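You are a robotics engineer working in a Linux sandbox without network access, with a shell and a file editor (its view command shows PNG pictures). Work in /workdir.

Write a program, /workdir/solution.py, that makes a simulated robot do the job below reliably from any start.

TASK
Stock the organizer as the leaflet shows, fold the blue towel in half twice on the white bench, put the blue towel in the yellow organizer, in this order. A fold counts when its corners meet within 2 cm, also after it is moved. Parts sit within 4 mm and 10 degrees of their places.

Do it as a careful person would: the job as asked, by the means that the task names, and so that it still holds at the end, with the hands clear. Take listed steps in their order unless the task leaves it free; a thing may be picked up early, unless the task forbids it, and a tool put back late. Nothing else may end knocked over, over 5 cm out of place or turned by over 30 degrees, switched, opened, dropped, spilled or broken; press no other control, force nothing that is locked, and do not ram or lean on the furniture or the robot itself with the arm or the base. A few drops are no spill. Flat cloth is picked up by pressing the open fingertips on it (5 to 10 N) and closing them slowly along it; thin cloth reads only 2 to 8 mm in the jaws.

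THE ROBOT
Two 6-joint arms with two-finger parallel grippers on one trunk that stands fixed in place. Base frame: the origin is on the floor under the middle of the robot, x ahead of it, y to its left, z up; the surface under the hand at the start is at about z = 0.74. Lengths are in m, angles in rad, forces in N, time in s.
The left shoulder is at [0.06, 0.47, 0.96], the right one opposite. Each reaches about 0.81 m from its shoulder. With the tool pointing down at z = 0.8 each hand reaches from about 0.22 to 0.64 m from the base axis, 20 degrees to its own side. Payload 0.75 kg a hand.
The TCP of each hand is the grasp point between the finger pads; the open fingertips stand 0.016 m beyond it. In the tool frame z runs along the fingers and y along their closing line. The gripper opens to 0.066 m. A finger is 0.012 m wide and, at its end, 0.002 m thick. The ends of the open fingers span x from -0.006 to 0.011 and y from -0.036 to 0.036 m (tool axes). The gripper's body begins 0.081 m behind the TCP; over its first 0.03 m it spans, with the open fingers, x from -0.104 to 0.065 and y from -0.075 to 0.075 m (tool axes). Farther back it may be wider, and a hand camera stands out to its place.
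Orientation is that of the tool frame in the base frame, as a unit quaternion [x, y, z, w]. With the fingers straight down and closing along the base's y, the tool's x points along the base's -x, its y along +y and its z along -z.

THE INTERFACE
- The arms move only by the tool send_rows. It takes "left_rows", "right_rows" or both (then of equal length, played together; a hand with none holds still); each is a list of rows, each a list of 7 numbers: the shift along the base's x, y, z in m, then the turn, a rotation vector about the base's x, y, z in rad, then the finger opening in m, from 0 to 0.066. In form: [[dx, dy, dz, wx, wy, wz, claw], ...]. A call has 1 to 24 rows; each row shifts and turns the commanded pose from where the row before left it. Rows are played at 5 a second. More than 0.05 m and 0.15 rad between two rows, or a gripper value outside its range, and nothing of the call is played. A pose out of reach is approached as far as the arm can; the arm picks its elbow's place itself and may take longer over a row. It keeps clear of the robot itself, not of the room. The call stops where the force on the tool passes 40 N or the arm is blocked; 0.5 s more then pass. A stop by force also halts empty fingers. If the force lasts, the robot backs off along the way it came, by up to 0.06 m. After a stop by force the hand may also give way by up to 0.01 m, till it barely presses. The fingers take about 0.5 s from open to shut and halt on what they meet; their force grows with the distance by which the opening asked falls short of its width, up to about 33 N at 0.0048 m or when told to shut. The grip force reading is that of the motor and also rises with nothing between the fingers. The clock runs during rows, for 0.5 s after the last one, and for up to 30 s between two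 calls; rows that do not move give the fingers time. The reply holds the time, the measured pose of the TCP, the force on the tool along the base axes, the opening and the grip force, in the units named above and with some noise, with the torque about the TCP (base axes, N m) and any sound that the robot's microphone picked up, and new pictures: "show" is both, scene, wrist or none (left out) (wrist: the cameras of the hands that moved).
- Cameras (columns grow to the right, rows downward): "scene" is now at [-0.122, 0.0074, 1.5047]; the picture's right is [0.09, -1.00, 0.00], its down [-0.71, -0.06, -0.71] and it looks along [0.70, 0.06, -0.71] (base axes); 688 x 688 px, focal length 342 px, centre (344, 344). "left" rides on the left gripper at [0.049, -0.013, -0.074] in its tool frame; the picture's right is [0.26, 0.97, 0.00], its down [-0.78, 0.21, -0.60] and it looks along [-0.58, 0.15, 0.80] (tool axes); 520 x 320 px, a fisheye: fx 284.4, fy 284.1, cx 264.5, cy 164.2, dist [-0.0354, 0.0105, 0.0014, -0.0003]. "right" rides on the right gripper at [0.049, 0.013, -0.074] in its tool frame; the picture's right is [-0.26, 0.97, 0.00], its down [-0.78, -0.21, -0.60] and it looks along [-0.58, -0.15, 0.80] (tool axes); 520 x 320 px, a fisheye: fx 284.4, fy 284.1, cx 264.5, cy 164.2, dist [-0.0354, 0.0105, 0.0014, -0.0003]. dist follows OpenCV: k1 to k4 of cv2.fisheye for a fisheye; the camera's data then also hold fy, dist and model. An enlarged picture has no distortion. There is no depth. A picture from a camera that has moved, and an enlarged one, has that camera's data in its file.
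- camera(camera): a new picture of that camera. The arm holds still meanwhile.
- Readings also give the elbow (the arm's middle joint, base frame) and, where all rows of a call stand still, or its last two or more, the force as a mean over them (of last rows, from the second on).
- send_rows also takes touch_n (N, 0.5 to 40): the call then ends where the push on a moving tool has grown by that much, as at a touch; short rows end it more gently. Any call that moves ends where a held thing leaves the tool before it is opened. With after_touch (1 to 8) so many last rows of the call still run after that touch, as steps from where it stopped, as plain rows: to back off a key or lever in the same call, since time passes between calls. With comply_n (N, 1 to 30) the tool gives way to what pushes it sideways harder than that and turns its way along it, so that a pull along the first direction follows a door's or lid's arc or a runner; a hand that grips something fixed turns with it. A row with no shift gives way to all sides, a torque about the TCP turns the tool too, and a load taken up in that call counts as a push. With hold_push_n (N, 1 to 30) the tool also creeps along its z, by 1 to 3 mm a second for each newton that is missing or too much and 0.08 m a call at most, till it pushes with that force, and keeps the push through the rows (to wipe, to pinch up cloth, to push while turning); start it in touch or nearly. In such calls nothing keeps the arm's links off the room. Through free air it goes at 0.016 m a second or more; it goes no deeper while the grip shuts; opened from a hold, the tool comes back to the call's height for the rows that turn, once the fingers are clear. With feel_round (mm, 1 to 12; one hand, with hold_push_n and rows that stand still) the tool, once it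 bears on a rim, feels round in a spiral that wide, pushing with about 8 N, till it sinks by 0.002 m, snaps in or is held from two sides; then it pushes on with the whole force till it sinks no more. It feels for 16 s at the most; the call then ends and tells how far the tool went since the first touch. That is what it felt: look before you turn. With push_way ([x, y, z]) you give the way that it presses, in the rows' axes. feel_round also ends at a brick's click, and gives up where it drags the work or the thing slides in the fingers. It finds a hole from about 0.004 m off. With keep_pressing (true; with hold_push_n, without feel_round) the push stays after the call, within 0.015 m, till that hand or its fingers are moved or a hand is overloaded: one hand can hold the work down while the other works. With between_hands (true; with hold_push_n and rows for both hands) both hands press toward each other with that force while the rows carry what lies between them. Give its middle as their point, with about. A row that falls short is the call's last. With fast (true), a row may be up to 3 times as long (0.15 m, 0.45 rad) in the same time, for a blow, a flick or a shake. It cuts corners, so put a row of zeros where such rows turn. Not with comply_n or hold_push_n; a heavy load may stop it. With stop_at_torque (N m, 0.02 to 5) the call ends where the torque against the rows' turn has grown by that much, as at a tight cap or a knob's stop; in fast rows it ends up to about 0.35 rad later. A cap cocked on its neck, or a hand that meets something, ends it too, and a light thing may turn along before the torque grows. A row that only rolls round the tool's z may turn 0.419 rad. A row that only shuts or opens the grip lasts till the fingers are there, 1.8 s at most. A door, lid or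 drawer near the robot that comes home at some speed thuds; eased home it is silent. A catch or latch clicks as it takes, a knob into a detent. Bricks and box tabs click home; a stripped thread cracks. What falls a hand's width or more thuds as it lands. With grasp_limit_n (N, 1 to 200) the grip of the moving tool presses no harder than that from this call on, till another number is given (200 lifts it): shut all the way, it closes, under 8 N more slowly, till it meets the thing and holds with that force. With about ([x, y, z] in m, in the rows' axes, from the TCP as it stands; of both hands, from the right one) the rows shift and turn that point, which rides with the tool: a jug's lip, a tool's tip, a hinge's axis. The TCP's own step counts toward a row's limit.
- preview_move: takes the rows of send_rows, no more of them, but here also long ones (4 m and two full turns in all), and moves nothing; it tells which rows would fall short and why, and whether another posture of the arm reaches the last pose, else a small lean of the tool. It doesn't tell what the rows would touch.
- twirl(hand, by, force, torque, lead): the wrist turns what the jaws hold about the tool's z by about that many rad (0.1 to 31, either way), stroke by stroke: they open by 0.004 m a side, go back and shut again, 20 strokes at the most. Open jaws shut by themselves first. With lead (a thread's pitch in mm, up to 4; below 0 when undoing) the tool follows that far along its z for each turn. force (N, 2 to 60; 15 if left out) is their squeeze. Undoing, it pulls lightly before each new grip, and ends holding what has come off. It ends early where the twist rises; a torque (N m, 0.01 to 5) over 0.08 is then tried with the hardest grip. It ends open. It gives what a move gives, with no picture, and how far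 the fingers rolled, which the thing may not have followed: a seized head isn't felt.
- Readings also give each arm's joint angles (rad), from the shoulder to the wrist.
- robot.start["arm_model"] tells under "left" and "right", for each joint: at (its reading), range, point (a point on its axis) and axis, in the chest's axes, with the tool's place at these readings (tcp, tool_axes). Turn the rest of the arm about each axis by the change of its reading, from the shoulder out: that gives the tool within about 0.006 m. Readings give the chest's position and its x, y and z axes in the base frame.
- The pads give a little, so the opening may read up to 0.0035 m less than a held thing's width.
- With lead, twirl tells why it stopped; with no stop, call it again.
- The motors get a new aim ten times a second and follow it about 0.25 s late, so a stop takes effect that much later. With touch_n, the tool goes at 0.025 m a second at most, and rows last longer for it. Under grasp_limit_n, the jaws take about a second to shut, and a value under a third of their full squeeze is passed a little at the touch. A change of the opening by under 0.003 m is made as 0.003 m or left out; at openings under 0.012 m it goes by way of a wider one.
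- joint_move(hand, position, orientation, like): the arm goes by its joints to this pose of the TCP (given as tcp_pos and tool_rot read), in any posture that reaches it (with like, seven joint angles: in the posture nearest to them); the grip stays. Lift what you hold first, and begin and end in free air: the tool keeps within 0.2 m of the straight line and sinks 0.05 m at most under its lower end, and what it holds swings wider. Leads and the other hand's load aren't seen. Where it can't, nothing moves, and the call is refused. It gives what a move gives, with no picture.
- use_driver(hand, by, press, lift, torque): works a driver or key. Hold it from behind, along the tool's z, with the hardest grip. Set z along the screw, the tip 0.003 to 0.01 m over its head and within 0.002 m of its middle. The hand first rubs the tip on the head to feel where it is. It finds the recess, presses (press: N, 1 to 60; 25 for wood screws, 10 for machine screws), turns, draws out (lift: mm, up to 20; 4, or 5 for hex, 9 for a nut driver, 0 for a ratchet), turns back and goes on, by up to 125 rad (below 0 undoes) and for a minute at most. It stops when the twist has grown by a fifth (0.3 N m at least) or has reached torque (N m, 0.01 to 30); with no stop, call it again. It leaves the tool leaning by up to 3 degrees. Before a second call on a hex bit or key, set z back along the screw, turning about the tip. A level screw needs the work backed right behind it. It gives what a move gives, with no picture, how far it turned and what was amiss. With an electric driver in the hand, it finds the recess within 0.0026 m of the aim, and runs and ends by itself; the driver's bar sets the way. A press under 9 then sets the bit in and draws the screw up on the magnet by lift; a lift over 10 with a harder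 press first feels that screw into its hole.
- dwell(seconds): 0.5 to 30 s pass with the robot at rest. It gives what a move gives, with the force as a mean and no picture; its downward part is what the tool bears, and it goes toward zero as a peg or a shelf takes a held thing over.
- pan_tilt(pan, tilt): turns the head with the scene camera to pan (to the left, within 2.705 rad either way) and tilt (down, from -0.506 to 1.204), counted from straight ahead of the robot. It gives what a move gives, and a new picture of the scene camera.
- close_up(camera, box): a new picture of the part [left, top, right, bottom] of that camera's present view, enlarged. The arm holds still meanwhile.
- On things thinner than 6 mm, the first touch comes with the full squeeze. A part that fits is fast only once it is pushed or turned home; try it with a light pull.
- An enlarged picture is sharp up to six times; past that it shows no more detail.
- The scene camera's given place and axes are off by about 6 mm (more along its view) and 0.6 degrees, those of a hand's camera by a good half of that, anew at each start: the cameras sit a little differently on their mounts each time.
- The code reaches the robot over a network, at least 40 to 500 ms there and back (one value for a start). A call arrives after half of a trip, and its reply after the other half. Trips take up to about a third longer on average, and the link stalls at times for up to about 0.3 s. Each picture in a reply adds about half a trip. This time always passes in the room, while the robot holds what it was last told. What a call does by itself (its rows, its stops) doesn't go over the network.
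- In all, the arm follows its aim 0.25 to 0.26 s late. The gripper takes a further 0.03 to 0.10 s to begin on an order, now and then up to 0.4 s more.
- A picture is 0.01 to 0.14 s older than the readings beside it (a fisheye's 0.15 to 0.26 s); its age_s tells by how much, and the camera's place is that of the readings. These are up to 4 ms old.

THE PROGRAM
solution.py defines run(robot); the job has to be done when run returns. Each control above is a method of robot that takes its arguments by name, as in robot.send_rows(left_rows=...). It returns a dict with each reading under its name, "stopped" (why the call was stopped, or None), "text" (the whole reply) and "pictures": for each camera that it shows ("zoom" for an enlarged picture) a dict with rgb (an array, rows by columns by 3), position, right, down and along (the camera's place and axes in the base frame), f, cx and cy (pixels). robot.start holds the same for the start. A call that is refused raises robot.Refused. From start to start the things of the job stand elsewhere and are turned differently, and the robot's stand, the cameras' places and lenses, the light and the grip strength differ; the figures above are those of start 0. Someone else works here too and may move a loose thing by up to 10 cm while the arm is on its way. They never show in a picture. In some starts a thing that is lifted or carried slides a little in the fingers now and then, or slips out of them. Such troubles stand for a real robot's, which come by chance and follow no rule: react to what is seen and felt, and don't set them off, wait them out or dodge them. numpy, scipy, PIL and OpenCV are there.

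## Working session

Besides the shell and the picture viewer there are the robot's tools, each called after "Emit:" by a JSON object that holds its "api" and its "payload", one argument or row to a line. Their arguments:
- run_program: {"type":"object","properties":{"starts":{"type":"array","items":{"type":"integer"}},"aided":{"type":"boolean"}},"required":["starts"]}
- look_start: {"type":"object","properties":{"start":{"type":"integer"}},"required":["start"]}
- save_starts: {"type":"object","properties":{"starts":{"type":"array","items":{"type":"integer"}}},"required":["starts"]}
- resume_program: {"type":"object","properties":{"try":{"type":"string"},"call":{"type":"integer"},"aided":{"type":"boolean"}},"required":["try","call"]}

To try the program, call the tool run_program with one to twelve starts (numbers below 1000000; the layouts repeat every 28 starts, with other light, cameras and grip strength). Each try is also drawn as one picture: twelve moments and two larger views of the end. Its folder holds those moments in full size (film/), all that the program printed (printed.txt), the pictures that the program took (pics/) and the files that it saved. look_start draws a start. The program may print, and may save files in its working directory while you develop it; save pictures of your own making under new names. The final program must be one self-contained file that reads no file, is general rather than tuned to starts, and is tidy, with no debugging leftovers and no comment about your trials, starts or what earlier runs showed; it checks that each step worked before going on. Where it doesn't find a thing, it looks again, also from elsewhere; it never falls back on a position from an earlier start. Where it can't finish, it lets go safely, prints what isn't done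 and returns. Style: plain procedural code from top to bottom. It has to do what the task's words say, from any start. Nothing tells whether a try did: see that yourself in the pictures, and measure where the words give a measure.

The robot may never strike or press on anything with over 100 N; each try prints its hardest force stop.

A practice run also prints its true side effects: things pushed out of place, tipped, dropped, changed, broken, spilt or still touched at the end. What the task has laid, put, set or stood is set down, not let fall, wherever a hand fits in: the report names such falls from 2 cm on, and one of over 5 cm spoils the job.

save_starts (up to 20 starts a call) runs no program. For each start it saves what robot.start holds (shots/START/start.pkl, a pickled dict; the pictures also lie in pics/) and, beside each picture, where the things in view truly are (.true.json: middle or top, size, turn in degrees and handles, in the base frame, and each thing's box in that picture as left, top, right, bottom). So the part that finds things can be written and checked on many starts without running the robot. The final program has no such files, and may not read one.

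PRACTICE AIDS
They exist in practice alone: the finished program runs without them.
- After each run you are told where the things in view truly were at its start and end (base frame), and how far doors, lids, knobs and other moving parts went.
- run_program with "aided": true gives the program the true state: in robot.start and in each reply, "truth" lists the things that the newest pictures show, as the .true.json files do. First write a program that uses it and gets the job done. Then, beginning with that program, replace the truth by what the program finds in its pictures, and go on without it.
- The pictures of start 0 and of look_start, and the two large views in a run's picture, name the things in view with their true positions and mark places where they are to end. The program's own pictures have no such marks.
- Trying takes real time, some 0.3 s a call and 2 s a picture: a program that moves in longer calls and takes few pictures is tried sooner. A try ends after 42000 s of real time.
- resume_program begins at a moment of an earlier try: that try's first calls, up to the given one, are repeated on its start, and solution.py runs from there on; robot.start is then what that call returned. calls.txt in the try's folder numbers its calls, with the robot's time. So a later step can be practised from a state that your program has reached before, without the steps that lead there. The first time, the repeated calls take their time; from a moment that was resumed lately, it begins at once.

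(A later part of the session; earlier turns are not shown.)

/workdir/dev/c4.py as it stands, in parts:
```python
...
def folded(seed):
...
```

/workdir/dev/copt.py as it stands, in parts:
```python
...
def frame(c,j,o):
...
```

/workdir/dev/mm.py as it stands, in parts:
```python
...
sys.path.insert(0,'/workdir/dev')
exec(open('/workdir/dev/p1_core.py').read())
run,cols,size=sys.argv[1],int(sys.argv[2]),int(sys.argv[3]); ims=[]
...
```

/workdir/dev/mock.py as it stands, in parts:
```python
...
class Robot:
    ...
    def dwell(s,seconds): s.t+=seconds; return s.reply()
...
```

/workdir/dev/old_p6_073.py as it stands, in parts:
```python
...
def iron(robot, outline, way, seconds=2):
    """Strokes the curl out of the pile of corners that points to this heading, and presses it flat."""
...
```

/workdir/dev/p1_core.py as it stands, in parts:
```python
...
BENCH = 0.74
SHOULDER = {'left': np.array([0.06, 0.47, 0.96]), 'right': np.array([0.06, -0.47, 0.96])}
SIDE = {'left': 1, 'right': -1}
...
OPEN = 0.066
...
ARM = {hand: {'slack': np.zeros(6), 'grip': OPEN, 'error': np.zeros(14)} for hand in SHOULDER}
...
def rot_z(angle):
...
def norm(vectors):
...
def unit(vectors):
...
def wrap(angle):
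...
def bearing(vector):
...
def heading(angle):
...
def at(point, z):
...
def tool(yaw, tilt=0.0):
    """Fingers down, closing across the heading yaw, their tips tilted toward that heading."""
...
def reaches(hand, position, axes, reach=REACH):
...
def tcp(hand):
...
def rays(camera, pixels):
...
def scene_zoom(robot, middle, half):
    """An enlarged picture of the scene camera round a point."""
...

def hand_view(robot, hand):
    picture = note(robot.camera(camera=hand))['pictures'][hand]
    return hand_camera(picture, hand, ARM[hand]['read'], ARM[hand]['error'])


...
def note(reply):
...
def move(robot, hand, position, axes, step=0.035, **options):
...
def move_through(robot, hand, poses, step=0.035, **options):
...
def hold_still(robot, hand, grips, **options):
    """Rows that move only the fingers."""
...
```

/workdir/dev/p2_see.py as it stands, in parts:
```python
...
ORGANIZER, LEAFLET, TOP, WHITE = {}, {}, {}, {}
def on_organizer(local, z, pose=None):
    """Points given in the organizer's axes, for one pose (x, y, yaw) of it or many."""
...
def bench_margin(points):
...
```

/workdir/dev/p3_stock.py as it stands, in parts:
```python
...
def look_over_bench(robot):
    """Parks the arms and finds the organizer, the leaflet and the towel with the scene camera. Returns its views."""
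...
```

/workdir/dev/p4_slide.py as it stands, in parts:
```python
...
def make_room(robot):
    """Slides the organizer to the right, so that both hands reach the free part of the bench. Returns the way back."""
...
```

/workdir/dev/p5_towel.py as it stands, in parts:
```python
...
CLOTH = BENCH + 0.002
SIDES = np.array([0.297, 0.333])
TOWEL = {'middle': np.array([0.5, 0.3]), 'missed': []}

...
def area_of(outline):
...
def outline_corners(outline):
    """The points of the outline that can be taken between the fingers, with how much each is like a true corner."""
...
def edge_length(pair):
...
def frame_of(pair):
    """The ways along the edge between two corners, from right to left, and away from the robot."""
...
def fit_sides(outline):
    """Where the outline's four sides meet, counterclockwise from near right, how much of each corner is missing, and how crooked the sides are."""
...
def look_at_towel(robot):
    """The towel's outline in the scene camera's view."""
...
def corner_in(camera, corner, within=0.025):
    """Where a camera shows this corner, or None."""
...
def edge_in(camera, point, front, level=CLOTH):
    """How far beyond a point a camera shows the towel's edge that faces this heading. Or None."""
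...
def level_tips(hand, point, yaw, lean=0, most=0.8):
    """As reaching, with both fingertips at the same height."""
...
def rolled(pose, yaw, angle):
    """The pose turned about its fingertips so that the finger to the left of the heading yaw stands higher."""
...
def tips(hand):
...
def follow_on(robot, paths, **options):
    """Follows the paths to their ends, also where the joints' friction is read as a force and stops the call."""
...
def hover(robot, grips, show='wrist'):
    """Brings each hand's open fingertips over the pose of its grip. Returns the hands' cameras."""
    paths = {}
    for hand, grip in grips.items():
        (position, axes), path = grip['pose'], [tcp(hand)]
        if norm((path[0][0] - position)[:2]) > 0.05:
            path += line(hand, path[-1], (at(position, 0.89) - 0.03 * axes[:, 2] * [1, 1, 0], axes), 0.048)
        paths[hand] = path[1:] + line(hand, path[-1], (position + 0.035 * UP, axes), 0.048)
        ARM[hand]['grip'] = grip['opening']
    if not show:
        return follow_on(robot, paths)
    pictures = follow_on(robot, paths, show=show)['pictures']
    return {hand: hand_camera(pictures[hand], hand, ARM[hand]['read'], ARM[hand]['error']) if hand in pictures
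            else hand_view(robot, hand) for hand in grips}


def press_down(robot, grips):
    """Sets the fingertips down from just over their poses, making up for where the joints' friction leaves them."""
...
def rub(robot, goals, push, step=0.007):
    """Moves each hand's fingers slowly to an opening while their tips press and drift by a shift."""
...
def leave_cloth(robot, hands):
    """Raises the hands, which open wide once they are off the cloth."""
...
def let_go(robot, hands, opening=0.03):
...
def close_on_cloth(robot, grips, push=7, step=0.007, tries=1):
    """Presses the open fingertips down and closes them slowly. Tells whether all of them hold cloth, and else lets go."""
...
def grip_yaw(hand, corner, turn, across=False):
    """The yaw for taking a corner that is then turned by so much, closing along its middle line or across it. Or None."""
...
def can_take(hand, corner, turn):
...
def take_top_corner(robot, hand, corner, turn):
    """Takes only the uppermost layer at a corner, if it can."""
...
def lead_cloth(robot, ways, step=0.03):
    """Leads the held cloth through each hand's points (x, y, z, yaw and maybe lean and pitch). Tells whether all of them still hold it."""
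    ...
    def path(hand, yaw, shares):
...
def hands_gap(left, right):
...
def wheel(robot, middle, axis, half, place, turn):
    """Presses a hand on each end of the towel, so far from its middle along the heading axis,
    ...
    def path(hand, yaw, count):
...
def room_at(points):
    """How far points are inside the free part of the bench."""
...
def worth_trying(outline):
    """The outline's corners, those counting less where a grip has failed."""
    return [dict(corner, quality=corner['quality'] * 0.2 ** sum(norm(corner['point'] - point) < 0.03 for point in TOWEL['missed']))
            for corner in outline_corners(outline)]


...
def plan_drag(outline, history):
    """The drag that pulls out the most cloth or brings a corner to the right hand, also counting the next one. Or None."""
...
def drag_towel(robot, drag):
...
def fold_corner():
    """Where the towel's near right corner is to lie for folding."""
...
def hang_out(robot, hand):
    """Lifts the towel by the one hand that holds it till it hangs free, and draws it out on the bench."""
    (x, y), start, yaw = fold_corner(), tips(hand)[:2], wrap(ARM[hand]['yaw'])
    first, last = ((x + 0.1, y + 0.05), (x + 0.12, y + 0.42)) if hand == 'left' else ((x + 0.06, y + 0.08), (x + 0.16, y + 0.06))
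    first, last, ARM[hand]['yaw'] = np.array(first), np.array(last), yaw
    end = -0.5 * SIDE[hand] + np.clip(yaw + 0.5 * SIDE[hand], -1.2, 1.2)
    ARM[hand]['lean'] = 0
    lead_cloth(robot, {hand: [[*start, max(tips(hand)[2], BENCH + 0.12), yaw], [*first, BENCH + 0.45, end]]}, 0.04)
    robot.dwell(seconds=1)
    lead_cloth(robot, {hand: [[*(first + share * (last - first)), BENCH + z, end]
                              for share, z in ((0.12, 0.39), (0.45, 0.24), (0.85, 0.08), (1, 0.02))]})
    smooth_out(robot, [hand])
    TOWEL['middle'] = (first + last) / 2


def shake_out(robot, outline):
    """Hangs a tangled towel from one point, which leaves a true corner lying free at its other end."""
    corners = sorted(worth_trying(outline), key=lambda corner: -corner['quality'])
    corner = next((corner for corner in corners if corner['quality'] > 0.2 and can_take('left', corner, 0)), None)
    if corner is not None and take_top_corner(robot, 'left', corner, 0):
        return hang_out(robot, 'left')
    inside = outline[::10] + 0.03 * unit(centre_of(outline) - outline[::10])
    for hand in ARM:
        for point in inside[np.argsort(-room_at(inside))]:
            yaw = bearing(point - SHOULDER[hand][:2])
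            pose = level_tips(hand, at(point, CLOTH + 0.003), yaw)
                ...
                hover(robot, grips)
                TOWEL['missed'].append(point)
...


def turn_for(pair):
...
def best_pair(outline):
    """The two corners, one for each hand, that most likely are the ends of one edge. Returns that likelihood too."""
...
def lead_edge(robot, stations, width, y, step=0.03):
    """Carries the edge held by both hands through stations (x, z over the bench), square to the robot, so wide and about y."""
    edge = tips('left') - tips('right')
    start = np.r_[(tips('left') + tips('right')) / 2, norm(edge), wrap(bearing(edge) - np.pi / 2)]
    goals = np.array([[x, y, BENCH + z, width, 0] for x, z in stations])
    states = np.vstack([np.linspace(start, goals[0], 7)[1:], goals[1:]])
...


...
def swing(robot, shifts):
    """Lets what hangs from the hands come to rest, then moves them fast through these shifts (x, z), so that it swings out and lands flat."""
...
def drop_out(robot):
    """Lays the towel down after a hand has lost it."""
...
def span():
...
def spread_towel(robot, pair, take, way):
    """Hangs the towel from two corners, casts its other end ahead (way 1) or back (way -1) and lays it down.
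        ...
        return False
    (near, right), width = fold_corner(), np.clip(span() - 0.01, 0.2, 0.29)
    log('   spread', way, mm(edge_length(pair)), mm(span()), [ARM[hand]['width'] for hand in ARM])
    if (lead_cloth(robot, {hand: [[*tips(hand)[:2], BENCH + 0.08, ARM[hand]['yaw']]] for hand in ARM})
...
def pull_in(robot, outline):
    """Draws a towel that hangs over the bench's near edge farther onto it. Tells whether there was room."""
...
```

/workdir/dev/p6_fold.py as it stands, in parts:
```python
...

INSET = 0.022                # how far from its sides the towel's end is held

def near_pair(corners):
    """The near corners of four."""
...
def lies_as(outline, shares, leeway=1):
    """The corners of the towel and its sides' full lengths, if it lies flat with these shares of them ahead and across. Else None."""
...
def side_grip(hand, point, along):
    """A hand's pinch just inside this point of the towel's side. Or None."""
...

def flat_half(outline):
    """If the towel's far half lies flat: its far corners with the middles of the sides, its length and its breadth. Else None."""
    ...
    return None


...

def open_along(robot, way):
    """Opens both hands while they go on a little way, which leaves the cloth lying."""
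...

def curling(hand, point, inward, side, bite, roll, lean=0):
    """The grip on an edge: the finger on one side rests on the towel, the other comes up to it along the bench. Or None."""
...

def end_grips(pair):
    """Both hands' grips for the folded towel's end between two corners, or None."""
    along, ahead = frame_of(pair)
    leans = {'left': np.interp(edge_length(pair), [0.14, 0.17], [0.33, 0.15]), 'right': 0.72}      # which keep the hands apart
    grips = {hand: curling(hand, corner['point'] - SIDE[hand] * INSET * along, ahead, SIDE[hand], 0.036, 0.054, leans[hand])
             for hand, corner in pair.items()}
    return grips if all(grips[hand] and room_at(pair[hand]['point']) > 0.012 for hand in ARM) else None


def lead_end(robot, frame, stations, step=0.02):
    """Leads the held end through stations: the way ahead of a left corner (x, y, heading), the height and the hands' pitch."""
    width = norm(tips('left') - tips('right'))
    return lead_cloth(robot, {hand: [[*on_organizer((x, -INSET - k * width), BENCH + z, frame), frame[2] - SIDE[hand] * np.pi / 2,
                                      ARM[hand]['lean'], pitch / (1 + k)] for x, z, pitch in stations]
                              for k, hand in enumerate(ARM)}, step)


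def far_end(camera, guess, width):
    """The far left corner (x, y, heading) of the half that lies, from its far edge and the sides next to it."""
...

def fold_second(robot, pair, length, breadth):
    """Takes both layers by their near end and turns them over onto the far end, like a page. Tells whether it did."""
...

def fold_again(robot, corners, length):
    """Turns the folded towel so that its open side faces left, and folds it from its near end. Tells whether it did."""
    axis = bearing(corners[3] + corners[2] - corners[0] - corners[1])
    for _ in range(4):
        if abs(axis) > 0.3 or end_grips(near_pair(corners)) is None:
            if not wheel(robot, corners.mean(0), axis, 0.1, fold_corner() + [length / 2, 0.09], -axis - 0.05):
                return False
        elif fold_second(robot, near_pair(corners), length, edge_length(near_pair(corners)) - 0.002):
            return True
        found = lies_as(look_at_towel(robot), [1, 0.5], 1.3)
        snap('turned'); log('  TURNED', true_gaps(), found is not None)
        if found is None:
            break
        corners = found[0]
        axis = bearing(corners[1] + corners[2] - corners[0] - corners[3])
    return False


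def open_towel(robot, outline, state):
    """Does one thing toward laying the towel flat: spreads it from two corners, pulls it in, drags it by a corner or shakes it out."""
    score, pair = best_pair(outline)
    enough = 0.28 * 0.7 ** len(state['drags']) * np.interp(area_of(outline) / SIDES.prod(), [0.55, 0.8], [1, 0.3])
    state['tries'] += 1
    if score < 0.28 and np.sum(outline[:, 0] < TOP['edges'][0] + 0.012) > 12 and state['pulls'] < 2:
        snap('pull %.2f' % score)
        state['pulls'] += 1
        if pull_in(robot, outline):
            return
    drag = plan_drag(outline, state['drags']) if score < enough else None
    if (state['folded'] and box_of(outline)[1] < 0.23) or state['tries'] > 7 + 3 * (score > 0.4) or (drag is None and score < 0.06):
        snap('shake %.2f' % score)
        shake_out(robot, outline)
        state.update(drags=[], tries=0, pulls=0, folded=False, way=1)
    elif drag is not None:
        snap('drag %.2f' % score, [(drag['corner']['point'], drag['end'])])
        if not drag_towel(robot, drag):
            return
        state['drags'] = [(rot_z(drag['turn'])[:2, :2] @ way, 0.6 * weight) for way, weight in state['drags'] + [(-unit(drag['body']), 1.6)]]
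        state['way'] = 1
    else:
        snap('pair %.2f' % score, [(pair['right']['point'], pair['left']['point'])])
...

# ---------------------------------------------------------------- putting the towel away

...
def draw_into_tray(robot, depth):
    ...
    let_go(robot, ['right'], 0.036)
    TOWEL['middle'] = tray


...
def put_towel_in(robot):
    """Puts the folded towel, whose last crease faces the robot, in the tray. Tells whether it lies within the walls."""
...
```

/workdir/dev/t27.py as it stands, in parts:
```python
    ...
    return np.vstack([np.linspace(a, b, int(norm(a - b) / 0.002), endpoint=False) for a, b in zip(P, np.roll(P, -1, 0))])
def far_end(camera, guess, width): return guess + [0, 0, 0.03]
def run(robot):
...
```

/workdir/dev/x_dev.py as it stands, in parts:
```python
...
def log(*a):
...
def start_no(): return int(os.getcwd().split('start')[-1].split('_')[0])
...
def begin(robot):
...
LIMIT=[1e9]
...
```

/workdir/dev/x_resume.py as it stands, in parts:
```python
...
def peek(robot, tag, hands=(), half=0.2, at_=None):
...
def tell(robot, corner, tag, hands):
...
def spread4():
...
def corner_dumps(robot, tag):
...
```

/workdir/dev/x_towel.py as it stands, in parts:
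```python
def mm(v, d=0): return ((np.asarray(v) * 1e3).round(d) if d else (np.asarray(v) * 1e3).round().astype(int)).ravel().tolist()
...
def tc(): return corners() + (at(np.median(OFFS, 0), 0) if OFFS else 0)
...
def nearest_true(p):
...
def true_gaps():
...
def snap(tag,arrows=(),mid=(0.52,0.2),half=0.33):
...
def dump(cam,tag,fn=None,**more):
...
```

```bash
cd /workdir; cp dev/p5_towel.py dev/old_p5_081.py; cp dev/p6_fold.py dev/old_p6_081.py; python3 - <<'EOF'
import re
def sub(fn, a, b, n=1):
    s=open(fn).read(); assert s.count(a)>=1, (fn,a); assert n!=1 or s.count(a)==1, (fn,a,s.count(a)); open(fn,'w').write(s.replace(a,b))
P1,P5,P6='dev/p1_core.py','dev/p5_towel.py','dev/p6_fold.py'
sub(P1,'''def hand_view(robot, hand):
    picture = note(robot.camera(camera=hand))['pictures'][hand]
''','''def hand_view(robot, hand):
    """A picture of the hand's camera, once the arm has come to rest."""
    picture = hold_still(robot, hand, [ARM[hand]['grip']], show='wrist')['pictures'][hand]
''')
sub(P5,'''    pictures = follow_on(robot, paths, show=show)['pictures']
''','''    pictures = follow_on(robot, {hand: path + path[-1:] * 3 for hand, path in paths.items()}, show=show)['pictures']
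''')
sub(P5,'''TOWEL = {'middle': np.array([0.5, 0.3]), 'missed': []}''',
 '''# Where the towel is, where grips on it have failed, and toward which heading its corners lie while it is folded.
TOWEL = {'middle': np.array([0.5, 0.3]), 'missed': [], 'loose': None}''')
sub(P5,'''    """The outline's corners, those counting less where a grip has failed."""
    return [dict(corner, quality=corner['quality'] * 0.2 ** sum(norm(corner['point'] - point) < 0.03 for point in TOWEL['missed']))
            for corner in outline_corners(outline)]
''','''    """The outline's corners other than the ends of a fold, those counting less where a grip has failed."""
    return [dict(corner, quality=corner['quality'] * 0.2 ** sum(norm(corner['point'] - point) < 0.03 for point in TOWEL['missed']))
            for corner in outline_corners(outline) if TOWEL['loose'] is None or corner['inward'] @ heading(TOWEL['loose']) < -0.4]
''')
sub(P5,'''    ARM[hand]['lean'] = 0
    lead_cloth(robot, {hand: [[*start, max(tips(hand)[2], BENCH + 0.12), yaw], [*first, BENCH + 0.45, end]]}, 0.04)
''','''    ARM[hand]['lean'], TOWEL['loose'] = 0, None
    lead_cloth(robot, {hand: [[*start, max(tips(hand)[2], BENCH + 0.12), yaw], [start[0], max(start[1], first[1] - 0.1), BENCH + 0.35, end],
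                              [*first, BENCH + 0.45, end]]}, 0.04)
''')
sub(P5,'''    corner = next((corner for corner in corners if corner['quality'] > 0.2 and can_take('left', corner, 0)), None)
    if corner is not None and take_top_corner(robot, 'left', corner, 0):
        return hang_out(robot, 'left')
''','''    for hand, corner in ((hand, corner) for hand in ARM for corner in corners if corner['quality'] > 0.15):
        if grip_yaw(hand, corner, 0, True) is not None and bench_margin(corner['point']) > 0:
            return take_top_corner(robot, hand, corner, 0) and hang_out(robot, hand)
''')
sub(P5,'''    edge = tips('left') - tips('right')
    start = np.r_[(tips('left') + tips('right')) / 2, norm(edge), wrap(bearing(edge) - np.pi / 2)]
''','''    edge = tips('left') - tips('right')
    start = np.r_[(tips('left') + tips('right')) / 2, norm(edge), wrap(bearing(edge) - np.pi / 2)]
''')
sub(P5,'''    (near, right), width = fold_corner(), np.clip(span() - 0.01, 0.2, 0.29)
''','''    (near, right), width, TOWEL['loose'] = fold_corner(), np.clip(span() - 0.01, 0.2, 0.29), None
''')
s=open(P6).read()
a=s.index('def flat_half'); b=s.index('def open_along')
s=s[:a]+'''def flat_half(outline, thrown):
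    """If the towel's far half lies flat: the middles of its sides, its length and its breadth. Else None.
    Unless that end was thrown there, the whole towel must lie flat."""
    corners = outline_corners(outline)
    for pair in ({'right': right, 'left': left} for right in corners for left in corners if left is not right):
        length, breadth = SIDES[::-1] if edge_length(pair) < 0.309 else SIDES
        beyond = (outline - pair['right']['point']) @ frame_of(pair)[1] + length / 2 + 0.02
        if (abs(turn_for(pair)) > 0.5 or abs(edge_length(pair) - breadth + 0.002) > 0.012 or beyond.min() > 0.065 - length / 2
                or area_of(outline) < (0.87 if thrown else 0.95) * SIDES.prod()):
            continue
        half = outline[beyond > 0]
        found, missing, crooked = fit_sides(np.vstack([half, half - 2 * beyond[beyond > 0, None] * frame_of(pair)[1]]))
        log('   half', mm(edge_length(pair)), mm(missing[1:3]), mm(crooked) if crooked < 1 else '', mm(np.ptp(beyond)))
        if crooked < 0.0065 and missing[1:3].max() < 0.011:
            for hand, point in (('right', found[1]), ('left', found[2])):
                side = outline[np.argmin(norm(outline - point + length / 2 * frame_of(pair)[1]))]
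                pair[hand] = {'point': point + (length / 2 + 0.003) * unit(side - point)}
            return pair, length, breadth
    return None


def middle_grips(pair):
    grips = {hand: side_grip(hand, pair[hand]['point'], frame_of(pair)[0]) for hand in ARM}
    return grips if all(grips.values()) else None


def fold_first(robot, pair, length, breadth):
    """Lifts the towel by its middle line and lays both halves down toward the robot. Tells whether it did."""
    along = frame_of(pair)[0]
    for hand, camera in hover(robot, middle_grips(pair)).items():
        beyond = edge_in(camera, pair[hand]['point'], bearing(SIDE[hand] * along))
        pair[hand]['point'] += (beyond or 0) * SIDE[hand] * along
        dump(camera, 'side_' + hand[0]); log('   side edge', hand, beyond and mm(beyond), mm(pair[hand]['point']))
    if not middle_grips(pair) or not close_on_cloth(robot, middle_grips(pair), 8, 0.006, 3):
        return False
    (x, y), width = fold_corner() + [0.12, breadth / 2], breadth - 0.022
    log('   middle', *[mm(tips(hand) - at(pair[hand]['point'], BENCH)) for hand in ARM], [round(float(ARM[hand]['lean']), 2) for hand in ARM], mm(span() - width))
    ends = {hand: tips(hand)[:2] + SIDE[hand] * along * (width - span()) / 2 for hand in ARM}
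    if not lead_cloth(robot, {hand: [[*ends[hand], BENCH + z, ARM[hand]['yaw']] for z in (0.04, length / 2 + 0.022)] for hand in ARM}, 0.025):
        drop_out(robot)
        return False
    peek(robot, 'hang0', at_=np.array([x, y, 0.85]), half=0.22)
    lead_edge(robot, [(x, length / 2 + 0.022)], width, y)
    lead_edge(robot, [(x, length / 2 + 0.022)], width, y, 0.3)
    if PAR.get('jiggle'): peek(robot, 'hangj', at_=np.array([x, y, 0.85]), half=0.22); lead_edge(robot, [(x + d, length / 2 + 0.03) for d in (0.025, -0.025, 0.025, -0.025, 0)], width, y, 0.05); robot.dwell(seconds=1)  #dev
    peek(robot, 'hang1', at_=np.array([x, y, 0.85]), half=0.22)
    swing(robot, np.array([(-0.12, 0), (-0.08, -0.07), (-0.02, -0.14), (0.01, -0.16)]) * [1, length / SIDES[1]])
    peek(robot, 'landed', at_=np.array([x - 0.05, y, 0.76]), half=0.22)
    lead_edge(robot, [(x + 0.025, 0.012), (x + 0.05, 0.008)], width, y, 0.015)
    open_along(robot, np.array([1, 0]))
    leave_cloth(robot, list(ARM))
    TOWEL.update(middle=np.array([x - 0.03, y]), loose=np.pi)
    return True


'''+s[b:]
a=s.index('def end_grips'); b=s.index('def far_end')
s=s[:a]+'''def end_grips(pair):
    """Both hands' grips for the folded towel's end between two corners, or None."""
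    along, ahead = frame_of(pair)
    leans = {'left': np.interp(edge_length(pair), [0.14, 0.17], [0.33, 0.15]), 'right': 0.72}      # which keep the hands apart
    grips = {hand: curling(hand, corner['point'] - SIDE[hand] * INSET[hand] * along, ahead, SIDE[hand], 0.036, 0.054, leans[hand])
             for hand, corner in pair.items()}
    return grips if all(grips[hand] and room_at(pair[hand]['point']) > 0.012 for hand in ARM) else None


def lead_end(robot, frame, insets, stations, step=0.02):
    """Leads the held end through stations: the way ahead of a left corner (x, y, heading), the height and the hands' pitch.
    The hands keep to their insets from the left side."""
    return lead_cloth(robot, {hand: [[*on_organizer((x, -insets[k]), BENCH + z, frame), frame[2] - SIDE[hand] * np.pi / 2,
                                      ARM[hand]['lean'], pitch / (1 + k)] for x, z, pitch in stations]
                              for k, hand in enumerate(ARM)}, step)


'''+s[b:]
s=s.replace("INSET = 0.022                # how far from its sides the towel's end is held","INSET = {'left': 0.024, 'right': 0.016}      # how far from its sides the towel's end is held")
a=s.index('def fold_second'); b=s.index('def fold_again')
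s=s[:a]+'''def iron(robot, corner):
    """Pins the folded towel with one finger and strokes out over its corner (x, y, heading) with the other."""
    yaw = corner[2] - np.pi / 2
    pose = level_tips('left', on_organizer((-0.044, -0.016), CLOTH + 0.006, corner), yaw)
    if pose is not None:
        grips = {'left': {'pose': rolled(pose, yaw, 0.06), 'yaw': yaw, 'opening': 0.008}}
        hover(robot, grips, None)
        press_down(robot, grips)
        rub(robot, {'left': (OPEN, 0.029 * heading(corner[2]))}, 4, 0.01)
        leave_cloth(robot, ['left'])


def fold_second(robot, pair, length, breadth):
    """Takes both layers by their near end and turns them over onto the far end, like a page.
    Returns the corner (x, y, heading) where they meet, or None."""
    camera = hover(robot, end_grips(pair))['left']
    seen = corner_in(camera, pair['left'])
    dump(camera, 'over_l'); log('   over', seen is not None and (mm(seen - pair['left']['point']), nearest_true(at(seen, CLOTH))))
    pair['left']['point'] = pair['left']['point'] if seen is None else seen
    if not end_grips(pair) or not close_on_cloth(robot, end_grips(pair), 10, 0.006):
        return None
    back, insets = length - 0.055, (pair['left']['point'] - tips('left')[:2]) @ frame_of(pair)[0] - 0.002 + np.array([0, span() + 0.003])
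    log('   insets', mm(insets), mm(hands_gap(tcp('left'), tcp('right'))))
    guess = np.array([max(TOP['edges'][0] + length / 2 + 0.015, 0.245 + back), tips('left')[1] + insets[0], -0.03])
    held = lead_end(robot, guess, insets, [(tips('left')[0] - guess[0] - 0.015, 0.04, -0.1), (-back, 0.085, 0)])
    camera = scene_zoom(robot, on_organizer((-0.05, -0.07), CLOTH + 0.02, guess), 0.17); dump(camera, 'up_s')
    corner = far_end(camera, guess, breadth)
    tell(robot, corner, 'held', ['left'])
    if not held or not lead_end(robot, corner, insets, [(0.01 - length / 2, 0.088, 0.1), (-0.09, 0.06, 0.25), (-0.06, 0.037, 0.3)]):
        lead_end(robot, guess, insets, [(-back, 0.08, 0), (-back, 0.02, 0)])
        let_go(robot, list(ARM), 0.05)
        return None
    for short, z in ((0.038, 0.025), (0.03, 0.016)):
        camera = hand_view(robot, 'left'); dump(camera, 'near_l')
        seen = corner_in(camera, {'point': corner[:2], 'inward': -heading(corner[2] + np.pi / 4)})
        log('   corner', seen is not None and (mm(seen - corner[:2]), nearest_true(at(seen, CLOTH))))
        corner[:2] = corner[:2] if seen is None else seen
        lead_end(robot, corner, insets, [(-short, z, 0.3)], 0.013)
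    tell(robot, corner, 'low2', ['left'])
    open_along(robot, heading(corner[2]))
    lead_end(robot, corner, insets, [(-0.012, 0.016, 0), (0.024, 0.014, 0)], 0.013)
    leave_cloth(robot, list(ARM))
    TOWEL.update(middle=on_organizer((-length / 4, -breadth / 2), 0, corner)[:2], loose=corner[2] + np.pi / 4)
    return corner


'''+s[b:]
a=s.index('def fold_again'); b=s.index('# ---------------------------------------------------------------- putting')
s=s[:a]+'''def fold_again(robot, corners, length):
    """Turns the folded towel so that its open side faces left, and folds it from its near end. Returns as fold_second."""
    axis = bearing(corners[3] + corners[2] - corners[0] - corners[1])
    for _ in range(4):
        if abs(axis) > 0.3 or end_grips(near_pair(corners)) is None:
            if not wheel(robot, corners.mean(0), axis, 0.1, fold_corner() + [length / 2, 0.09], -axis - 0.05):
                return None
            TOWEL['loose'] = np.pi / 2
        else:
            corner = fold_second(robot, near_pair(corners), length, edge_length(near_pair(corners)) - 0.002)
            if corner is not None:
                return corner
        found = lies_as(look_at_towel(robot), [1, 0.5], 1.3)
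        snap('turned'); log('  TURNED', true_gaps(), found is not None)
        if found is None:
            break
        corners = found[0]
        axis = bearing(corners[1] + corners[2] - corners[0] - corners[3])
    return None


def open_towel(robot, outline, state):
    """Does one thing toward laying the towel flat: spreads it from two corners, pulls it in, drags it by a corner or shakes it out."""
    (score, pair), folded = best_pair(outline), TOWEL['loose'] is not None
    enough = 0.28 * 0.7 ** len(state['drags']) * np.interp(area_of(outline) / SIDES.prod(), [0.55, 0.8], [1, 0.3])
    state['tries'] += 1
    if score < 0.28 and np.sum(outline[:, 0] < TOP['edges'][0] + 0.012) > 12 and state['pulls'] < 2:
        snap('pull %.2f' % score)
        state['pulls'] += 1
        if pull_in(robot, outline):
            return
    drag = plan_drag(outline, state['drags']) if score < enough and not folded else None
    if state['tries'] > 7 + 3 * (score > 0.4) or (drag is None and score < 0.06):
        snap('shake %.2f' % score)
        shake_out(robot, outline)
        state.update(drags=[], tries=0, pulls=0, way=1)
    elif drag is not None:
        snap('drag %.2f' % score, [(drag['corner']['point'], drag['end'])])
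        if not drag_towel(robot, drag):
            return
        state['drags'] = [(rot_z(drag['turn'])[:2, :2] @ way, 0.6 * weight) for way, weight in state['drags'] + [(-unit(drag['body']), 1.6)]]
        state['way'] = 1
    else:
        snap('pair %.2f' % score, [(pair['right']['point'], pair['left']['point'])])
        if not spread_towel(robot, pair, take_top_corner if folded or (PAR.get('pinch') and score > 0.5) else take_corner, state['way']):
            return
        state.update(drags=[], pulls=0, way=-state['way'])
    TOWEL['missed'].clear()


def fold_towel(robot):
    """Opens the heap and folds the towel twice. Tells whether the folds came out right."""
    state, failed = {'drags': [], 'tries': 0, 'pulls': 0, 'way': 1}, False
    for _ in range(60):
        outline = look_at_towel(robot)
        log('LOOK', 'area %.2f' % (area_of(outline) / SIDES.prod()))
        flat = flat_half(outline, state['way'] < 0)
        if flat is None or middle_grips(flat[0]) is None or failed:
            failed = False
            open_towel(robot, outline, state)
            continue
        snap('fold')
        if not fold_first(robot, *flat):
            failed = True
            continue
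        state.update(tries=0, way=1)
        half = lies_as(look_at_towel(robot), [0.5, 1], 1.3)
        snap('F1'); log('FOLD1', true_gaps(), half is not None); corner_dumps(robot, 'F1c')
        if half is not None: inspect(robot, half[0][3], -np.pi / 4, 'F1l', ['left']); inspect(robot, half[0][0], np.pi / 4, 'F1r', ['right'])  #dev
        if half is not None and pair_gap() > 0.021: continue  #dev
        corner = half and fold_again(robot, half[0], flat[2])
        if corner is not None:
            quarter = lies_as(look_at_towel(robot), [0.5, 0.5])
            snap('F2'); log('FOLD2', spread4(), true_gaps(), quarter is not None); corner_dumps(robot, 'F2c')
            inspect(robot, corner[:2], corner[2] - 3 * np.pi / 4, 'F2', ['left'], True)  #dev
            iron(robot, corner)
            quarter = lies_as(look_at_towel(robot), [0.5, 0.5])
            snap('F2i'); log('IRONED', spread4(), true_gaps(), quarter is not None); corner_dumps(robot, 'F2ic')
            inspect(robot, corner[:2], corner[2] - 3 * np.pi / 4, 'F2i', ['left'], True)  #dev
            if quarter is not None:
                return True
    return False


'''+s[b:]
s=s.replace('''    TOWEL['middle'] = tray
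''','''    TOWEL.update(middle=tray, loose=entry - 3 * np.pi / 4)
''')
open(P6,'w').write(s)
EOF
cat >> dev/x_resume.py <<'EOF'
def pair_gap():
    T = tc(); D = norm(T[:, None] - T) + np.eye(4); return D.min(1).max()
def inspect(robot, point, inward, tag, hands, side=False):
    for hand in hands:
        mount = ARM[hand]['camera']; P = at(point + 0.012 * heading(inward), CLOTH + 0.004); out = bearing(P - SHOULDER[hand]); opts = []
        for yaw in out + np.arange(-2.2, 2.21, 0.2):
            for lean in np.arange(-0.3, 0.71, 0.1):
                axes = tool(yaw, lean); pos = P - axes @ (mount['pos'] + 0.155 * rays(mount, np.array([264., 85])))
                if reaches(hand, pos, axes, 0.57) and pos[2] > BENCH + 0.06: opts.append((0.3 * abs(wrap(yaw - inward)) + abs(lean + 0.1), pos, axes))
        if not opts: continue
        _, pos, axes = min(opts, key=lambda o: o[0])
        move_through(robot, hand, [(at(pos, 0.9), axes), (pos, axes)], 0.048, grip=OPEN); dump(hand_view(robot, hand), tag + '_top')
        for k, (yaw, lean) in enumerate(((inward + 0.5, 0.85), (inward, 0.5)) if side else ()):
            axes = tool(yaw, lean); pos = at(point - 0.03 * heading(yaw), BENCH + 0.04)
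            if reaches(hand, pos, axes): move(robot, hand, pos, axes, 0.048); dump(hand_view(robot, hand), tag + '_low%d' % k)
            else: log('   no low view', k)
        return
EOF
cat > dev/e28.py <<'EOF'

def run(robot):
    begin(robot); LIMIT[0] = TRUTH['time'] + 1100; PAR['pinch'] = start_no() in (1, 3, 7, 9, 21, 4); PAR['jiggle'] = start_no() in (0, 1, 2, 3, 9, 13)
    try:
        look_over_bench(robot); back = make_room(robot)
        while fold_towel(robot):
            if LIMIT[0] - TRUTH['time'] < 80: LIMIT[0] = TRUTH['time'] + 80
            ok = put_towel_in(robot); log('IN', ok, spread4()); corner_dumps(robot, 'Tc')
            inspect(robot, tc().mean(0)[:2], bearing(TOWEL['middle'] - tc().mean(0)[:2]), 'T', ['right', 'left'])
    except GiveUp as e: log('GIVEUP', e)
EOF
cat dev/b.sh dev/t27.py; sed -n 1,200p dev/mock.py
```

```text
#!/bin/bash
# b.sh expfile... : build solution.py from the parts + dev helpers + experiment
cd /workdir; cat dev/p[0-8]_*.py dev/x_*.py > solution.py; for f in "$@"; do cat dev/$f >> solution.py; done

def rect(x0, y0, x1, y1, turn=0):
    P = np.array([(x0, y0), (x1, y0), (x1, y1), (x0, y1)]); P = P.mean(0) + (P - P.mean(0)) @ rot_z(turn)[:2, :2].T
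    return np.vstack([np.linspace(a, b, int(norm(a - b) / 0.002), endpoint=False) for a, b in zip(P, np.roll(P, -1, 0))])
def far_end(camera, guess, width): return guess + [0, 0, 0.03]
def run(robot):
    global look_at_towel, corner_in, shove, wheel, edge_in
    resumed(robot, '066_start0/top00.pkl'); D = pickle.load(open('/workdir/runs/066_start0/top00.pkl', 'rb'))
    for h in ARM: ARM[h]['camera'] = mounted(hand_view(robot, h), tcp(h))
    E = float(os.environ['E']); TOP['edges'] = TOP['edges'].copy(); TOP['edges'][0] = E; LEAFLET['pose'] = LEAFLET['pose'] + [max(E - 0.255, 0), 0, 0]
    b, l = np.roll(SIDES, int(os.environ['S'])); x, y = fold_corner(); S = {'now': rect(x, y, x + l, y + b)}
    def look_at_towel(robot):
        stand_aside(robot); TOWEL['camera'] = D['cam']; return S['now']
    _shove, _wheel = shove, wheel
    def shove(robot, point, end, turn, level=CLOTH):
        ok = _shove(robot, point, end, turn, level)
        if ok: S['now'] = end + (S['now'] - point) @ rot_z(turn)[:2, :2].T
        return ok
    def wheel(robot, middle, axis, half, place, turn):
        ok = _wheel(robot, middle, axis, half, place, turn); log('WHEEL', ok)
        if ok: S['now'] = place + (S['now'] - middle) @ rot_z(turn)[:2, :2].T
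        return ok
    def after(name, now):
        f = globals()[name]
        def g(*a, **k): log('==', name); r = f(*a, **k); S['now'] = now(); return r
        globals()[name] = g
    after('fold_first', lambda: rect(x + 0.01, y, x + l / 2 + 0.01, y + b))
    after('fold_second', lambda: rect(TOWEL['middle'][0] - b / 4, TOWEL['middle'][1] - l / 4, TOWEL['middle'][0] + b / 4, TOWEL['middle'][1] + l / 4))
    after('draw_into_tray', lambda: rect(0.48, -0.31, 0.65, -0.16))
    corner_in = lambda cam, corner, w=0: corner['point'] + 0.002
    edge_in = lambda *a: 0.002
    for take, way in ((take_corner, 1), (take_top_corner, -1)):
        log('== spread', spread_towel(robot, best_pair(S['now'])[1], take, way), mm(tcp('right')[0])); look_at_towel(robot)
    log('FOLDED', fold_towel(robot)); log('PUT', put_towel_in(robot))
_fo = follow
def follow(robot, paths, grip=None, **o):
    if len(paths) == 2:
        n = max(map(len, paths.values())); P = [p + p[-1:] * (n - len(p)) for p in (paths['left'], paths['right'])]; g = list(map(hands_gap, *P))
        if min(g) < 0.022: log('      PATHGAP', mm(min(g)), mm(paths['left'][-1][0]), mm(paths['right'][-1][0]))
    return _fo(robot, paths, grip, **o)
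# mock.py start : dry-runs solution.py with a kinematic robot and stored pictures (catches python errors / row limits)
import sys,os,pickle,json,runpy,copy,glob,numpy as np,cv2
from scipy.spatial.transform import Rotation as Rot
s=int(sys.argv[1]); S=pickle.load(open(f'/workdir/shots/{s}/start.pkl','rb'))
S['truth']=json.load(open(f'/workdir/shots/{s}/pics/000_scene.true.json'))['things']+[{'name':'yellow organizer','top':[0.5,0,0.744],'yaw':-90}]
class Refused(Exception): pass
class Robot:
    Refused=Refused
    def __init__(s):
        s.start=S; s.t=0; s.n=0; s.pics=0
        s.P={h:[np.array(S[h+'_tcp_pos']),Rot.from_quat(S[h+'_tool_rot']),0.066] for h in('left','right')}
    def reply(s,show=()):
        s.n+=1
        if s.n>3000: raise SystemExit('too many calls')
        r={k:v for k,v in S.items() if k!='pictures'}; r.update(time=s.t,stopped=None,text='',pictures={})
        for h,(p,R,g) in s.P.items(): r.update({h+'_tcp_pos':list(p),h+'_tool_rot':list(R.as_quat()),h+'_grip_width':max(g,float(os.environ.get('W',0.002)))})
        for c in show:
            P=dict(S['pictures'][c]); s.pics+=1
            if c!='scene':
                M=s.P[c][1]*Rot.from_quat(S[c+'_tool_rot']).inv()
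                P['position']=s.P[c][0]+M.apply(np.array(P['position'])-S[c+'_tcp_pos'])
                for k in('right','down','along'): P[k]=M.apply(np.array(P[k]))
            r['pictures'][c]=P
        return r
    def send_rows(s,left_rows=None,right_rows=None,show=None,fast=False,**kw):
        bad=set(kw)-{'touch_n','hold_push_n','feel_round','grasp_limit_n','comply_n','push_way','after_touch','about','keep_pressing'}; assert not bad,bad
        json.dumps([left_rows,right_rows,kw]); hs=[]
        for h,rows in(('left',left_rows),('right',right_rows)):
            if rows is None: continue
            assert 1<=len(rows)<=24; hs.append(h); k=3 if fast else 1
            for r in rows:
                assert np.linalg.norm(r[:3])<=0.05*k and np.linalg.norm(r[3:6])<=0.15*k and 0<=r[6]<=0.066,r
                s.P[h]=[s.P[h][0]+r[:3],Rot.from_rotvec(r[3:6])*s.P[h][1],r[6]]
            n=len(rows)
        s.t+=0.2*n+0.8
        return s.reply({None:[],'none':[],'wrist':hs,'scene':['scene'],'both':hs+['scene']}[show])
    def pan_tilt(s,pan,tilt): return s.reply(['scene'])
    def camera(s,camera): return s.reply([camera])
    def preview_move(s,**k): return {"text":"ok"}
    def dwell(s,seconds): s.t+=seconds; return s.reply()
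    def close_up(s,camera,box):
        P=s.reply([camera])['pictures'][camera]; l,t,r,b=box; assert r>l>=0 and b>t>=0,box
        N=688 if camera=='scene' else 520; k=N/max(r-l,b-t)
        P['rgb']=cv2.resize(P['rgb'][t:b,l:r],None,fx=k,fy=k,interpolation=cv2.INTER_CUBIC); P.update(f=P['f']*k,cx=(P['cx']-l)*k,cy=(P['cy']-t)*k); P.pop('dist',None); P.pop('fy',None)
        return {'pictures':{'zoom':P},'stopped':None,'text':'','truth':S['truth']}
d=f'/tmp/mock/999_start{s}'; os.system(f'rm -rf {d}; mkdir -p {d}'); os.chdir(d)
R=Robot(); runpy.run_path('/workdir/solution.py')['run'](R); print('mock ok: calls',R.n,'sim s',round(R.t),'pics',R.pics)
```

```bash
cd /workdir; sed -n 1,260p dev/p3_stock.py
```

```text
# ---------------------------------------------------------------- keeping the gripper clear of things

# The gripper's rail, cameras and motor as boxes in the tool's axes: middle and half size.
BODY = [((0, 0, -0.096), (0.03, 0.075, 0.015)), ((0.056, 0, -0.082), (0.011, 0.025, 0.011)),
        ((-0.07, 0, -0.12), (0.034, 0.025, 0.025)), ((0, 0, -0.16), (0.04, 0.035, 0.05))]
MAP = level_grid((0.55, 0.05), 0.8, 0.002)[200:-200]
MARGINS = {0.002: np.inf, 0.005: 3.0, 0.009: 1.0, 0.015: 0.3}    # what it costs to come closer to a thing


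def gripper_points(opening):
    parts = [finger_points(opening, side) for side in (-1, 1)]
    for middle, half in BODY:
        box = np.stack(np.meshgrid(*[np.linspace(-1, 1, int(size / 0.009) + 2) for size in half]), -1).reshape(-1, 3)
        parts.append(middle + box[(np.abs(box[:, 0]) == 1) | (box[:, 2] == 1)] * half)
    return np.vstack(parts)


def height_map(but=None):
    """How high things stand on the bench."""
    gap, local = organizer_gap(MAP), in_organizer(MAP)
    heights = np.where((-0.005 < gap) & (gap < 0) & (local[..., 0] > -0.058), WALL, ground(MAP))
    behind, aside = np.moveaxis((MAP[..., :2] - LEAFLET['pose'][:2]) @ rot_z(LEAFLET['pose'][2])[:2, :2], -1, 0)
    heights = np.maximum(heights, BENCH + np.clip(3 * behind + 0.015, 0, 0.29) * (np.abs(aside) < 0.218))
    heights = np.maximum(heights, BENCH + 0.06 * TOP['towel'])
    for nipple in NIPPLES:
        if nipple is not but and nipple['state'] in ('loose', 'seated'):
            end = nipple['length'] / 2 * nipple['axis']
            offset = MAP[..., :2] - nipple['middle'][:2]
            along = np.clip(offset @ end[:2] / max(end[:2] @ end[:2], 1e-9), -1, 1)
            top = nipple['middle'][2] + abs(end[2]) + nipple['radius'] * norm(nipple['axis'][:2])
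            heights = np.maximum(heights, top * (norm(offset - along[..., None] * end[:2]) < nipple['radius'] + 0.001))
    return heights.astype(np.float32)


def widened(heights, margin):
    return cv2.dilate(heights, cv2.getStructuringElement(cv2.MORPH_ELLIPSE, (2 * round(margin / 0.002) + 1,) * 2))


def height_at(heights, points):
    cells = np.clip(np.rint((points[..., :2] - MAP[0, 0, :2]) / 0.002).astype(int), 0, np.subtract(heights.shape, 1))
    return heights[cells[..., 0], cells[..., 1]]


def sunk(heights, points, positions, axes):
    """How deep the tool's points lie under a height map, for each pose."""
    placed = positions[..., None, :] + points @ np.swapaxes(axes, -1, -2)
    return (height_at(heights, placed) - placed[..., 2]).max(-1)


def travel(robot, hand, goal, heights, load=(), grip=None):
    """Goes up, over what stands in the way, and down to a pose, with a load given as points in the tool's axes.
    Tells whether nothing stopped it."""
    start = tcp(hand)
    points = np.vstack([gripper_points(ARM[hand]['width']), gripper_points(grip or 0), np.reshape(load, (-1, 3))])
    positions, axes = map(np.array, zip(start, *line(hand, start, goal, 0.04)))
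    need = positions[:, 2] + sunk(widened(heights, 0.022), points, positions, axes) + 0.018
    need = np.max([need, np.r_[need[1:], goal[0][2]], np.r_[start[0][2], need[:-1]]], axis=0)
    k = 0
    while k < len(need) - 1:
        ahead = k + 1 + np.argmax((need[k + 1:] - need[k]) / np.arange(1, len(need) - k))
        need[k:ahead + 1] = np.linspace(need[k], need[ahead], ahead - k + 1)
        k = ahead
    positions[:, 2] = need
    way = list(zip(positions, axes))
    path = (line(hand, start, way[0], 0.025) + way[:1]) * bool(need[0] > start[0][2] + 0.004) + way[1:]
    if need[-1] > goal[0][2] + 0.004:
        path += way[-1:] + line(hand, way[-1], goal, 0.025)
    return not follow(robot, {hand: path + path[-1:]}, grip)['stopped']


def park(robot, hand):
    for _ in range(3):
        if norm(tcp(hand)[0] - parked(hand)[0]) > 0.05:
            travel(robot, hand, parked(hand), height_map())


def look_pose(hand, near, nipple, points, worth, opening, load=None):
    """A free pose close to this one from which the hand's camera sees enough of these points, by what each is worth."""
    shifts = np.array(np.meshgrid(np.arange(-0.04, 0.07, 0.02), np.arange(-0.045, 0.05, 0.015), np.arange(0, 0.17, 0.015)))
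    shifts, turns = shifts.reshape(3, -1).T, np.array([0, -0.4, 0.4, -0.9, 0.9])[:, None]
    pivot, flat = points[np.argmax(worth)], rot_z(yaw_of(hand, near))
    positions = pivot + (near[0] - pivot + shifts * [-1, 1, 1] @ flat.T) @ np.swapaxes(rot_z(turns[:, 0]), 1, 2)
    positions, axes = positions.reshape(-1, 3), np.repeat(rot_z(turns[:, 0]) @ near[1], len(shifts), axis=0)
    carried = [] if load is None else [load]
    free = reaches(hand, positions, axes, REACH + 0.005)
    bulk = np.vstack([gripper_points(opening)] + carried)
    free[free] = sunk(widened(height_map(), 0.009), bulk, positions[free], axes[free]) < -0.015
    camera, heights = ARM[hand]['camera'], height_map(nipple)
    local = (points - positions[:, None]) @ axes
    hidden = covered(camera, finger_hulls(opening) + carried, 8)
    hidden[:12], hidden[-12:], hidden[:, :12], hidden[:, -12:] = 1, 1, 1, 1
    seen = sample(camera, local, hidden, 1) == 0
    eyes = positions + axes @ camera['pos']
    for distance in np.arange(0.016, 0.13, 0.008):
        on_the_way = points + distance * unit(eyes[:, None] - points)
        seen &= height_at(heights, on_the_way) < on_the_way[..., 2]
    costs = 2 * np.maximum(1 - seen @ worth, 0) + (5 * norm(shifts) + 0.4 * np.abs(turns)).ravel() + 10 * ~free
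    log('    look pose', mm(positions[np.argmin(costs)] - near[0]), '%.2f seen %.2f' % (costs.min(), (seen @ worth)[np.argmin(costs)]))
    return positions[np.argmin(costs)], axes[np.argmin(costs)]


def point_of(hand, point):
    """Where a point given in the tool's axes is."""
    position, axes = tcp(hand)
    return position + axes @ point


def lift(robot, hand, height, step=0.006):
    position, axes = tcp(hand)
    move(robot, hand, position + height * UP, axes, step)


def aim(robot, hand, point, target, within):
    """Brings a point of the tool over a target with the waist and the wrist, which have the least friction."""
    def place(q):
        position, axes = forward(hand, q)
        return (position + axes @ point)[:2]

    for _ in range(4):
        q = inverse(hand, *tcp(hand))
        miss = target[:2] - place(q)
        if norm(miss) < within:
            break
        turns = np.eye(6)[[0, 4]]
        slopes = np.column_stack([place(q + 0.001 * turn) - place(q) for turn in turns]) / 0.001
        step = np.linalg.solve(slopes.T @ slopes + 0.0005 * np.eye(2), slopes.T @ miss)
        follow(robot, {hand: [forward(hand, q + np.clip(step, -0.04, 0.04) @ turns)]})


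# ---------------------------------------------------------------- planning how to move a nipple

PADS = np.array([0.0015, 0, 0.008])    # the point of the tool that is put on a nipple's axis
GRIPS = [(tilt, depth) for tilt in (0, 0.15, 0.3, 0.42, 0.55, 0.68, 0.8, 0.95, -0.15, -0.3, -0.55, -0.8, -0.95)
         for depth in (0.009, 0.018, 0.032)]
UPRIGHT = rot_z(np.radians(np.arange(0, 360, 15)))
AWKWARD = np.array([10 * max(tilt - 0.35, 0) + 3 * max(-tilt, 0) for tilt, _ in GRIPS])    # for finding a hole


def opening_for(nipple):
    return 2 * nipple['radius'] + 0.013


def frames_of(nipple):
    """The turns that take an upright nipple to this one's pose and leave the fingers' closing line level."""
    if nipple['axis'][2] > 0.7:
        return UPRIGHT
    return np.array([rot_z(bearing(nipple['axis']) + end) @ rot_y(way * np.pi / 2) for end in (0, np.pi) for way in (-1, 1)])


def grasps(hand, nipple, middle, frames, layers):
    """For each grip, the cost and the pose of the best way to hold the nipple at this place."""
    tilts, depths = np.array(GRIPS).T
    axes = frames @ (rot_y(-tilts) @ DOWN)[:, None]
    positions = middle + frames[..., 2] * (nipple['length'] / 2 - depths)[:, None, None] - axes @ PADS
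    positions[..., 2] += 0.003 * (frames is not UPRIGHT)
    fine = reaches(hand, positions, axes) & reaches(hand, positions + 0.12 * UP, axes, REACH + 0.012)
    fine &= (depths < nipple['length'] / 2)[:, None]
    q = np.abs(inverse(hand, positions, axes))
    costs = np.where(fine, 0.3 * q[..., 3] + 0.1 * q[..., 5], np.inf)
    costs += (2 * tilts ** 2 + 0.3 * (tilts < 0) + np.select([depths < 0.01, depths > 0.02], [0.5, 0.2]))[:, None]
    costs += 2 * np.bincount(nipple['failed'], minlength=len(GRIPS))[:, None]
    points = gripper_points(opening_for(nipple))
    for margin, cost in MARGINS.items():
        left = np.isfinite(costs)
        costs[left] += np.where(sunk(layers[margin], points, positions[left], axes[left]) > -margin / 2, cost, 0)
    best = np.arange(len(GRIPS)), costs.argmin(1)
    return costs[best], list(zip(positions[best], axes[best]))


def carry_plan(hand, picks, puts, middle):
    grip = np.argmin(picks[0] + puts[0])
    return {'cost': (picks[0] + puts[0])[grip], 'hand': hand, 'grip': grip, 'pick': picks[1][grip], 'put': puts[1][grip],
            'middle': middle}


def plan_move(nipple, aside=False):
    """The best way to the nipple's hole: straight there, or first to a free spot where it can be gripped anew."""
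    heights = height_map(nipple)
    layers = {margin: widened(heights, margin) for margin in MARGINS}
    picks = {hand: grasps(hand, nipple, nipple['middle'], frames_of(nipple), layers) for hand in ARM}
    seats = {hand: grasps(hand, nipple, seat_of(nipple) + 0.004 * UP, UPRIGHT, layers) for hand in ARM}
    seats = {hand: (costs + AWKWARD, poses) for hand, (costs, poses) in seats.items()}
    best = min((carry_plan(hand, picks[hand], seats[hand], None) for hand in ARM), key=lambda plan: plan['cost'])
    if aside or nipple['axis'][2] < 0.7:
        best['cost'] = np.inf
    if best['cost'] > 3.5 and min(pick[0].min() for pick in picks.values()) < np.inf:
        spots = MAP[40:240:16, 120:540:16].reshape(-1, 3).copy()
        spots[:, 2] = ground(spots)
        free = height_at(widened(heights, 0.04), spots) < np.minimum(spots[:, 2], FLOOR) + 0.001
        free &= (bench_margin(spots) > 0.035) & (norm(spots[:, :2] - nipple['middle'][:2]) > 0.08 * aside)
        for middle in spots[free] + nipple['length'] / 2 * UP:
            there = {hand: grasps(hand, nipple, middle, UPRIGHT, layers) for hand in ARM}
            plan = min((carry_plan(hand, picks[hand], there[hand], middle) for hand in ARM), key=lambda plan: plan['cost'])
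            plan['cost'] += 2 + min(99, *((there[hand][0] + seats[hand][0]).min() for hand in ARM))
            plan['cost'] += 0.5 * norm(middle - nipple['middle'])
            best = min(best, plan, key=lambda plan: plan['cost'])
    return best


def next_move():
    """The nipple to move next and its plan: brass before black, and short before long unless that is hard."""
    todo = in_state('loose')
    row, options = [nipple for nipple in todo if nipple['kind'] == todo[0]['kind']], []
    for nipple in row:
        options.append((nipple, plan_move(nipple)))
        if options[-1][1]['cost'] < 12:
            break
    best = min(options, key=lambda option: option[1]['cost'])
    if best[1]['cost'] < 50:
        return best
    for nipple in sorted(todo, key=lambda other: norm(other['middle'][:2] - row[0]['middle'][:2]))[1:]:
        if not nipple['moves'] and norm(nipple['middle'][:2] - row[0]['middle'][:2]) < 0.15:
            plan = plan_move(nipple, aside=True)
            if plan['cost'] < np.inf:
                return nipple, plan
    return row[0], None


# ---------------------------------------------------------------- keeping track of the things

def place_organizer(pose):
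    ORGANIZER['pose'] = pose
    for nipple in NIPPLES:
        if nipple['state'] == 'seated':
            nipple['middle'] = seat_of(nipple)


def in_state(state):
    return [nipple for nipple in NIPPLES if nipple['state'] == state]


def look_over_bench(robot):
    """Parks the arms and finds the organizer, the leaflet and the towel with the scene camera. Returns its views."""
    for hand in ARM:
        park(robot, hand)
    for middle, half in (((0.55, 0.03), 0.31), ((0.5, 0.0), 0.45), ((0.5, -0.1), 0.26)):
        views = [scene_look(robot, middle, half), scene_look(robot, (0.66, -0.36), 0.26), scene_look(robot, (0.38, -0.42), 0.26)]
        pose = find_organizer(views[0])
        if pose is not None and find_leaflet(views[:2]):
            break
    else:
        raise GiveUp('the organizer or the leaflet is not to be seen')
    if not in_state('seated') or organizer_gap(on_organizer(HALF_ORGANIZER * [[1, 1], [-1, -1], [1, -1], [-1, 1]], 0, pose)).max() > 0.015:
        place_organizer(pose)
    TOP['towel'] = is_blue(sample(views[0], MAP + 0.02 * UP)) & (bench_margin(MAP) > 0.03)
    return views


def bore_shows(view, nipple):
    """How much of a seated nipple's dark bore shows at the height of its top."""
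    tops = level_grid(nipple['middle'], 0.0045, 0.001, FLOOR + nipple['length']).reshape(-1, 1, 3)
    bore, rim = (sample(view, tops + np.array(ring(0, radius, range(0, 360, 30)))[:, ::-1], view['classes'])[..., 2].mean(1)
                 for radius in (0.6 * nipple['bore'], nipple['radius'] - 0.001))
    return (bore - rim * (nipple['kind'] == 'brass')).max()


def check_nipples(views):
    """Counts the nipples as lost that don't show where they are thought to be."""
```

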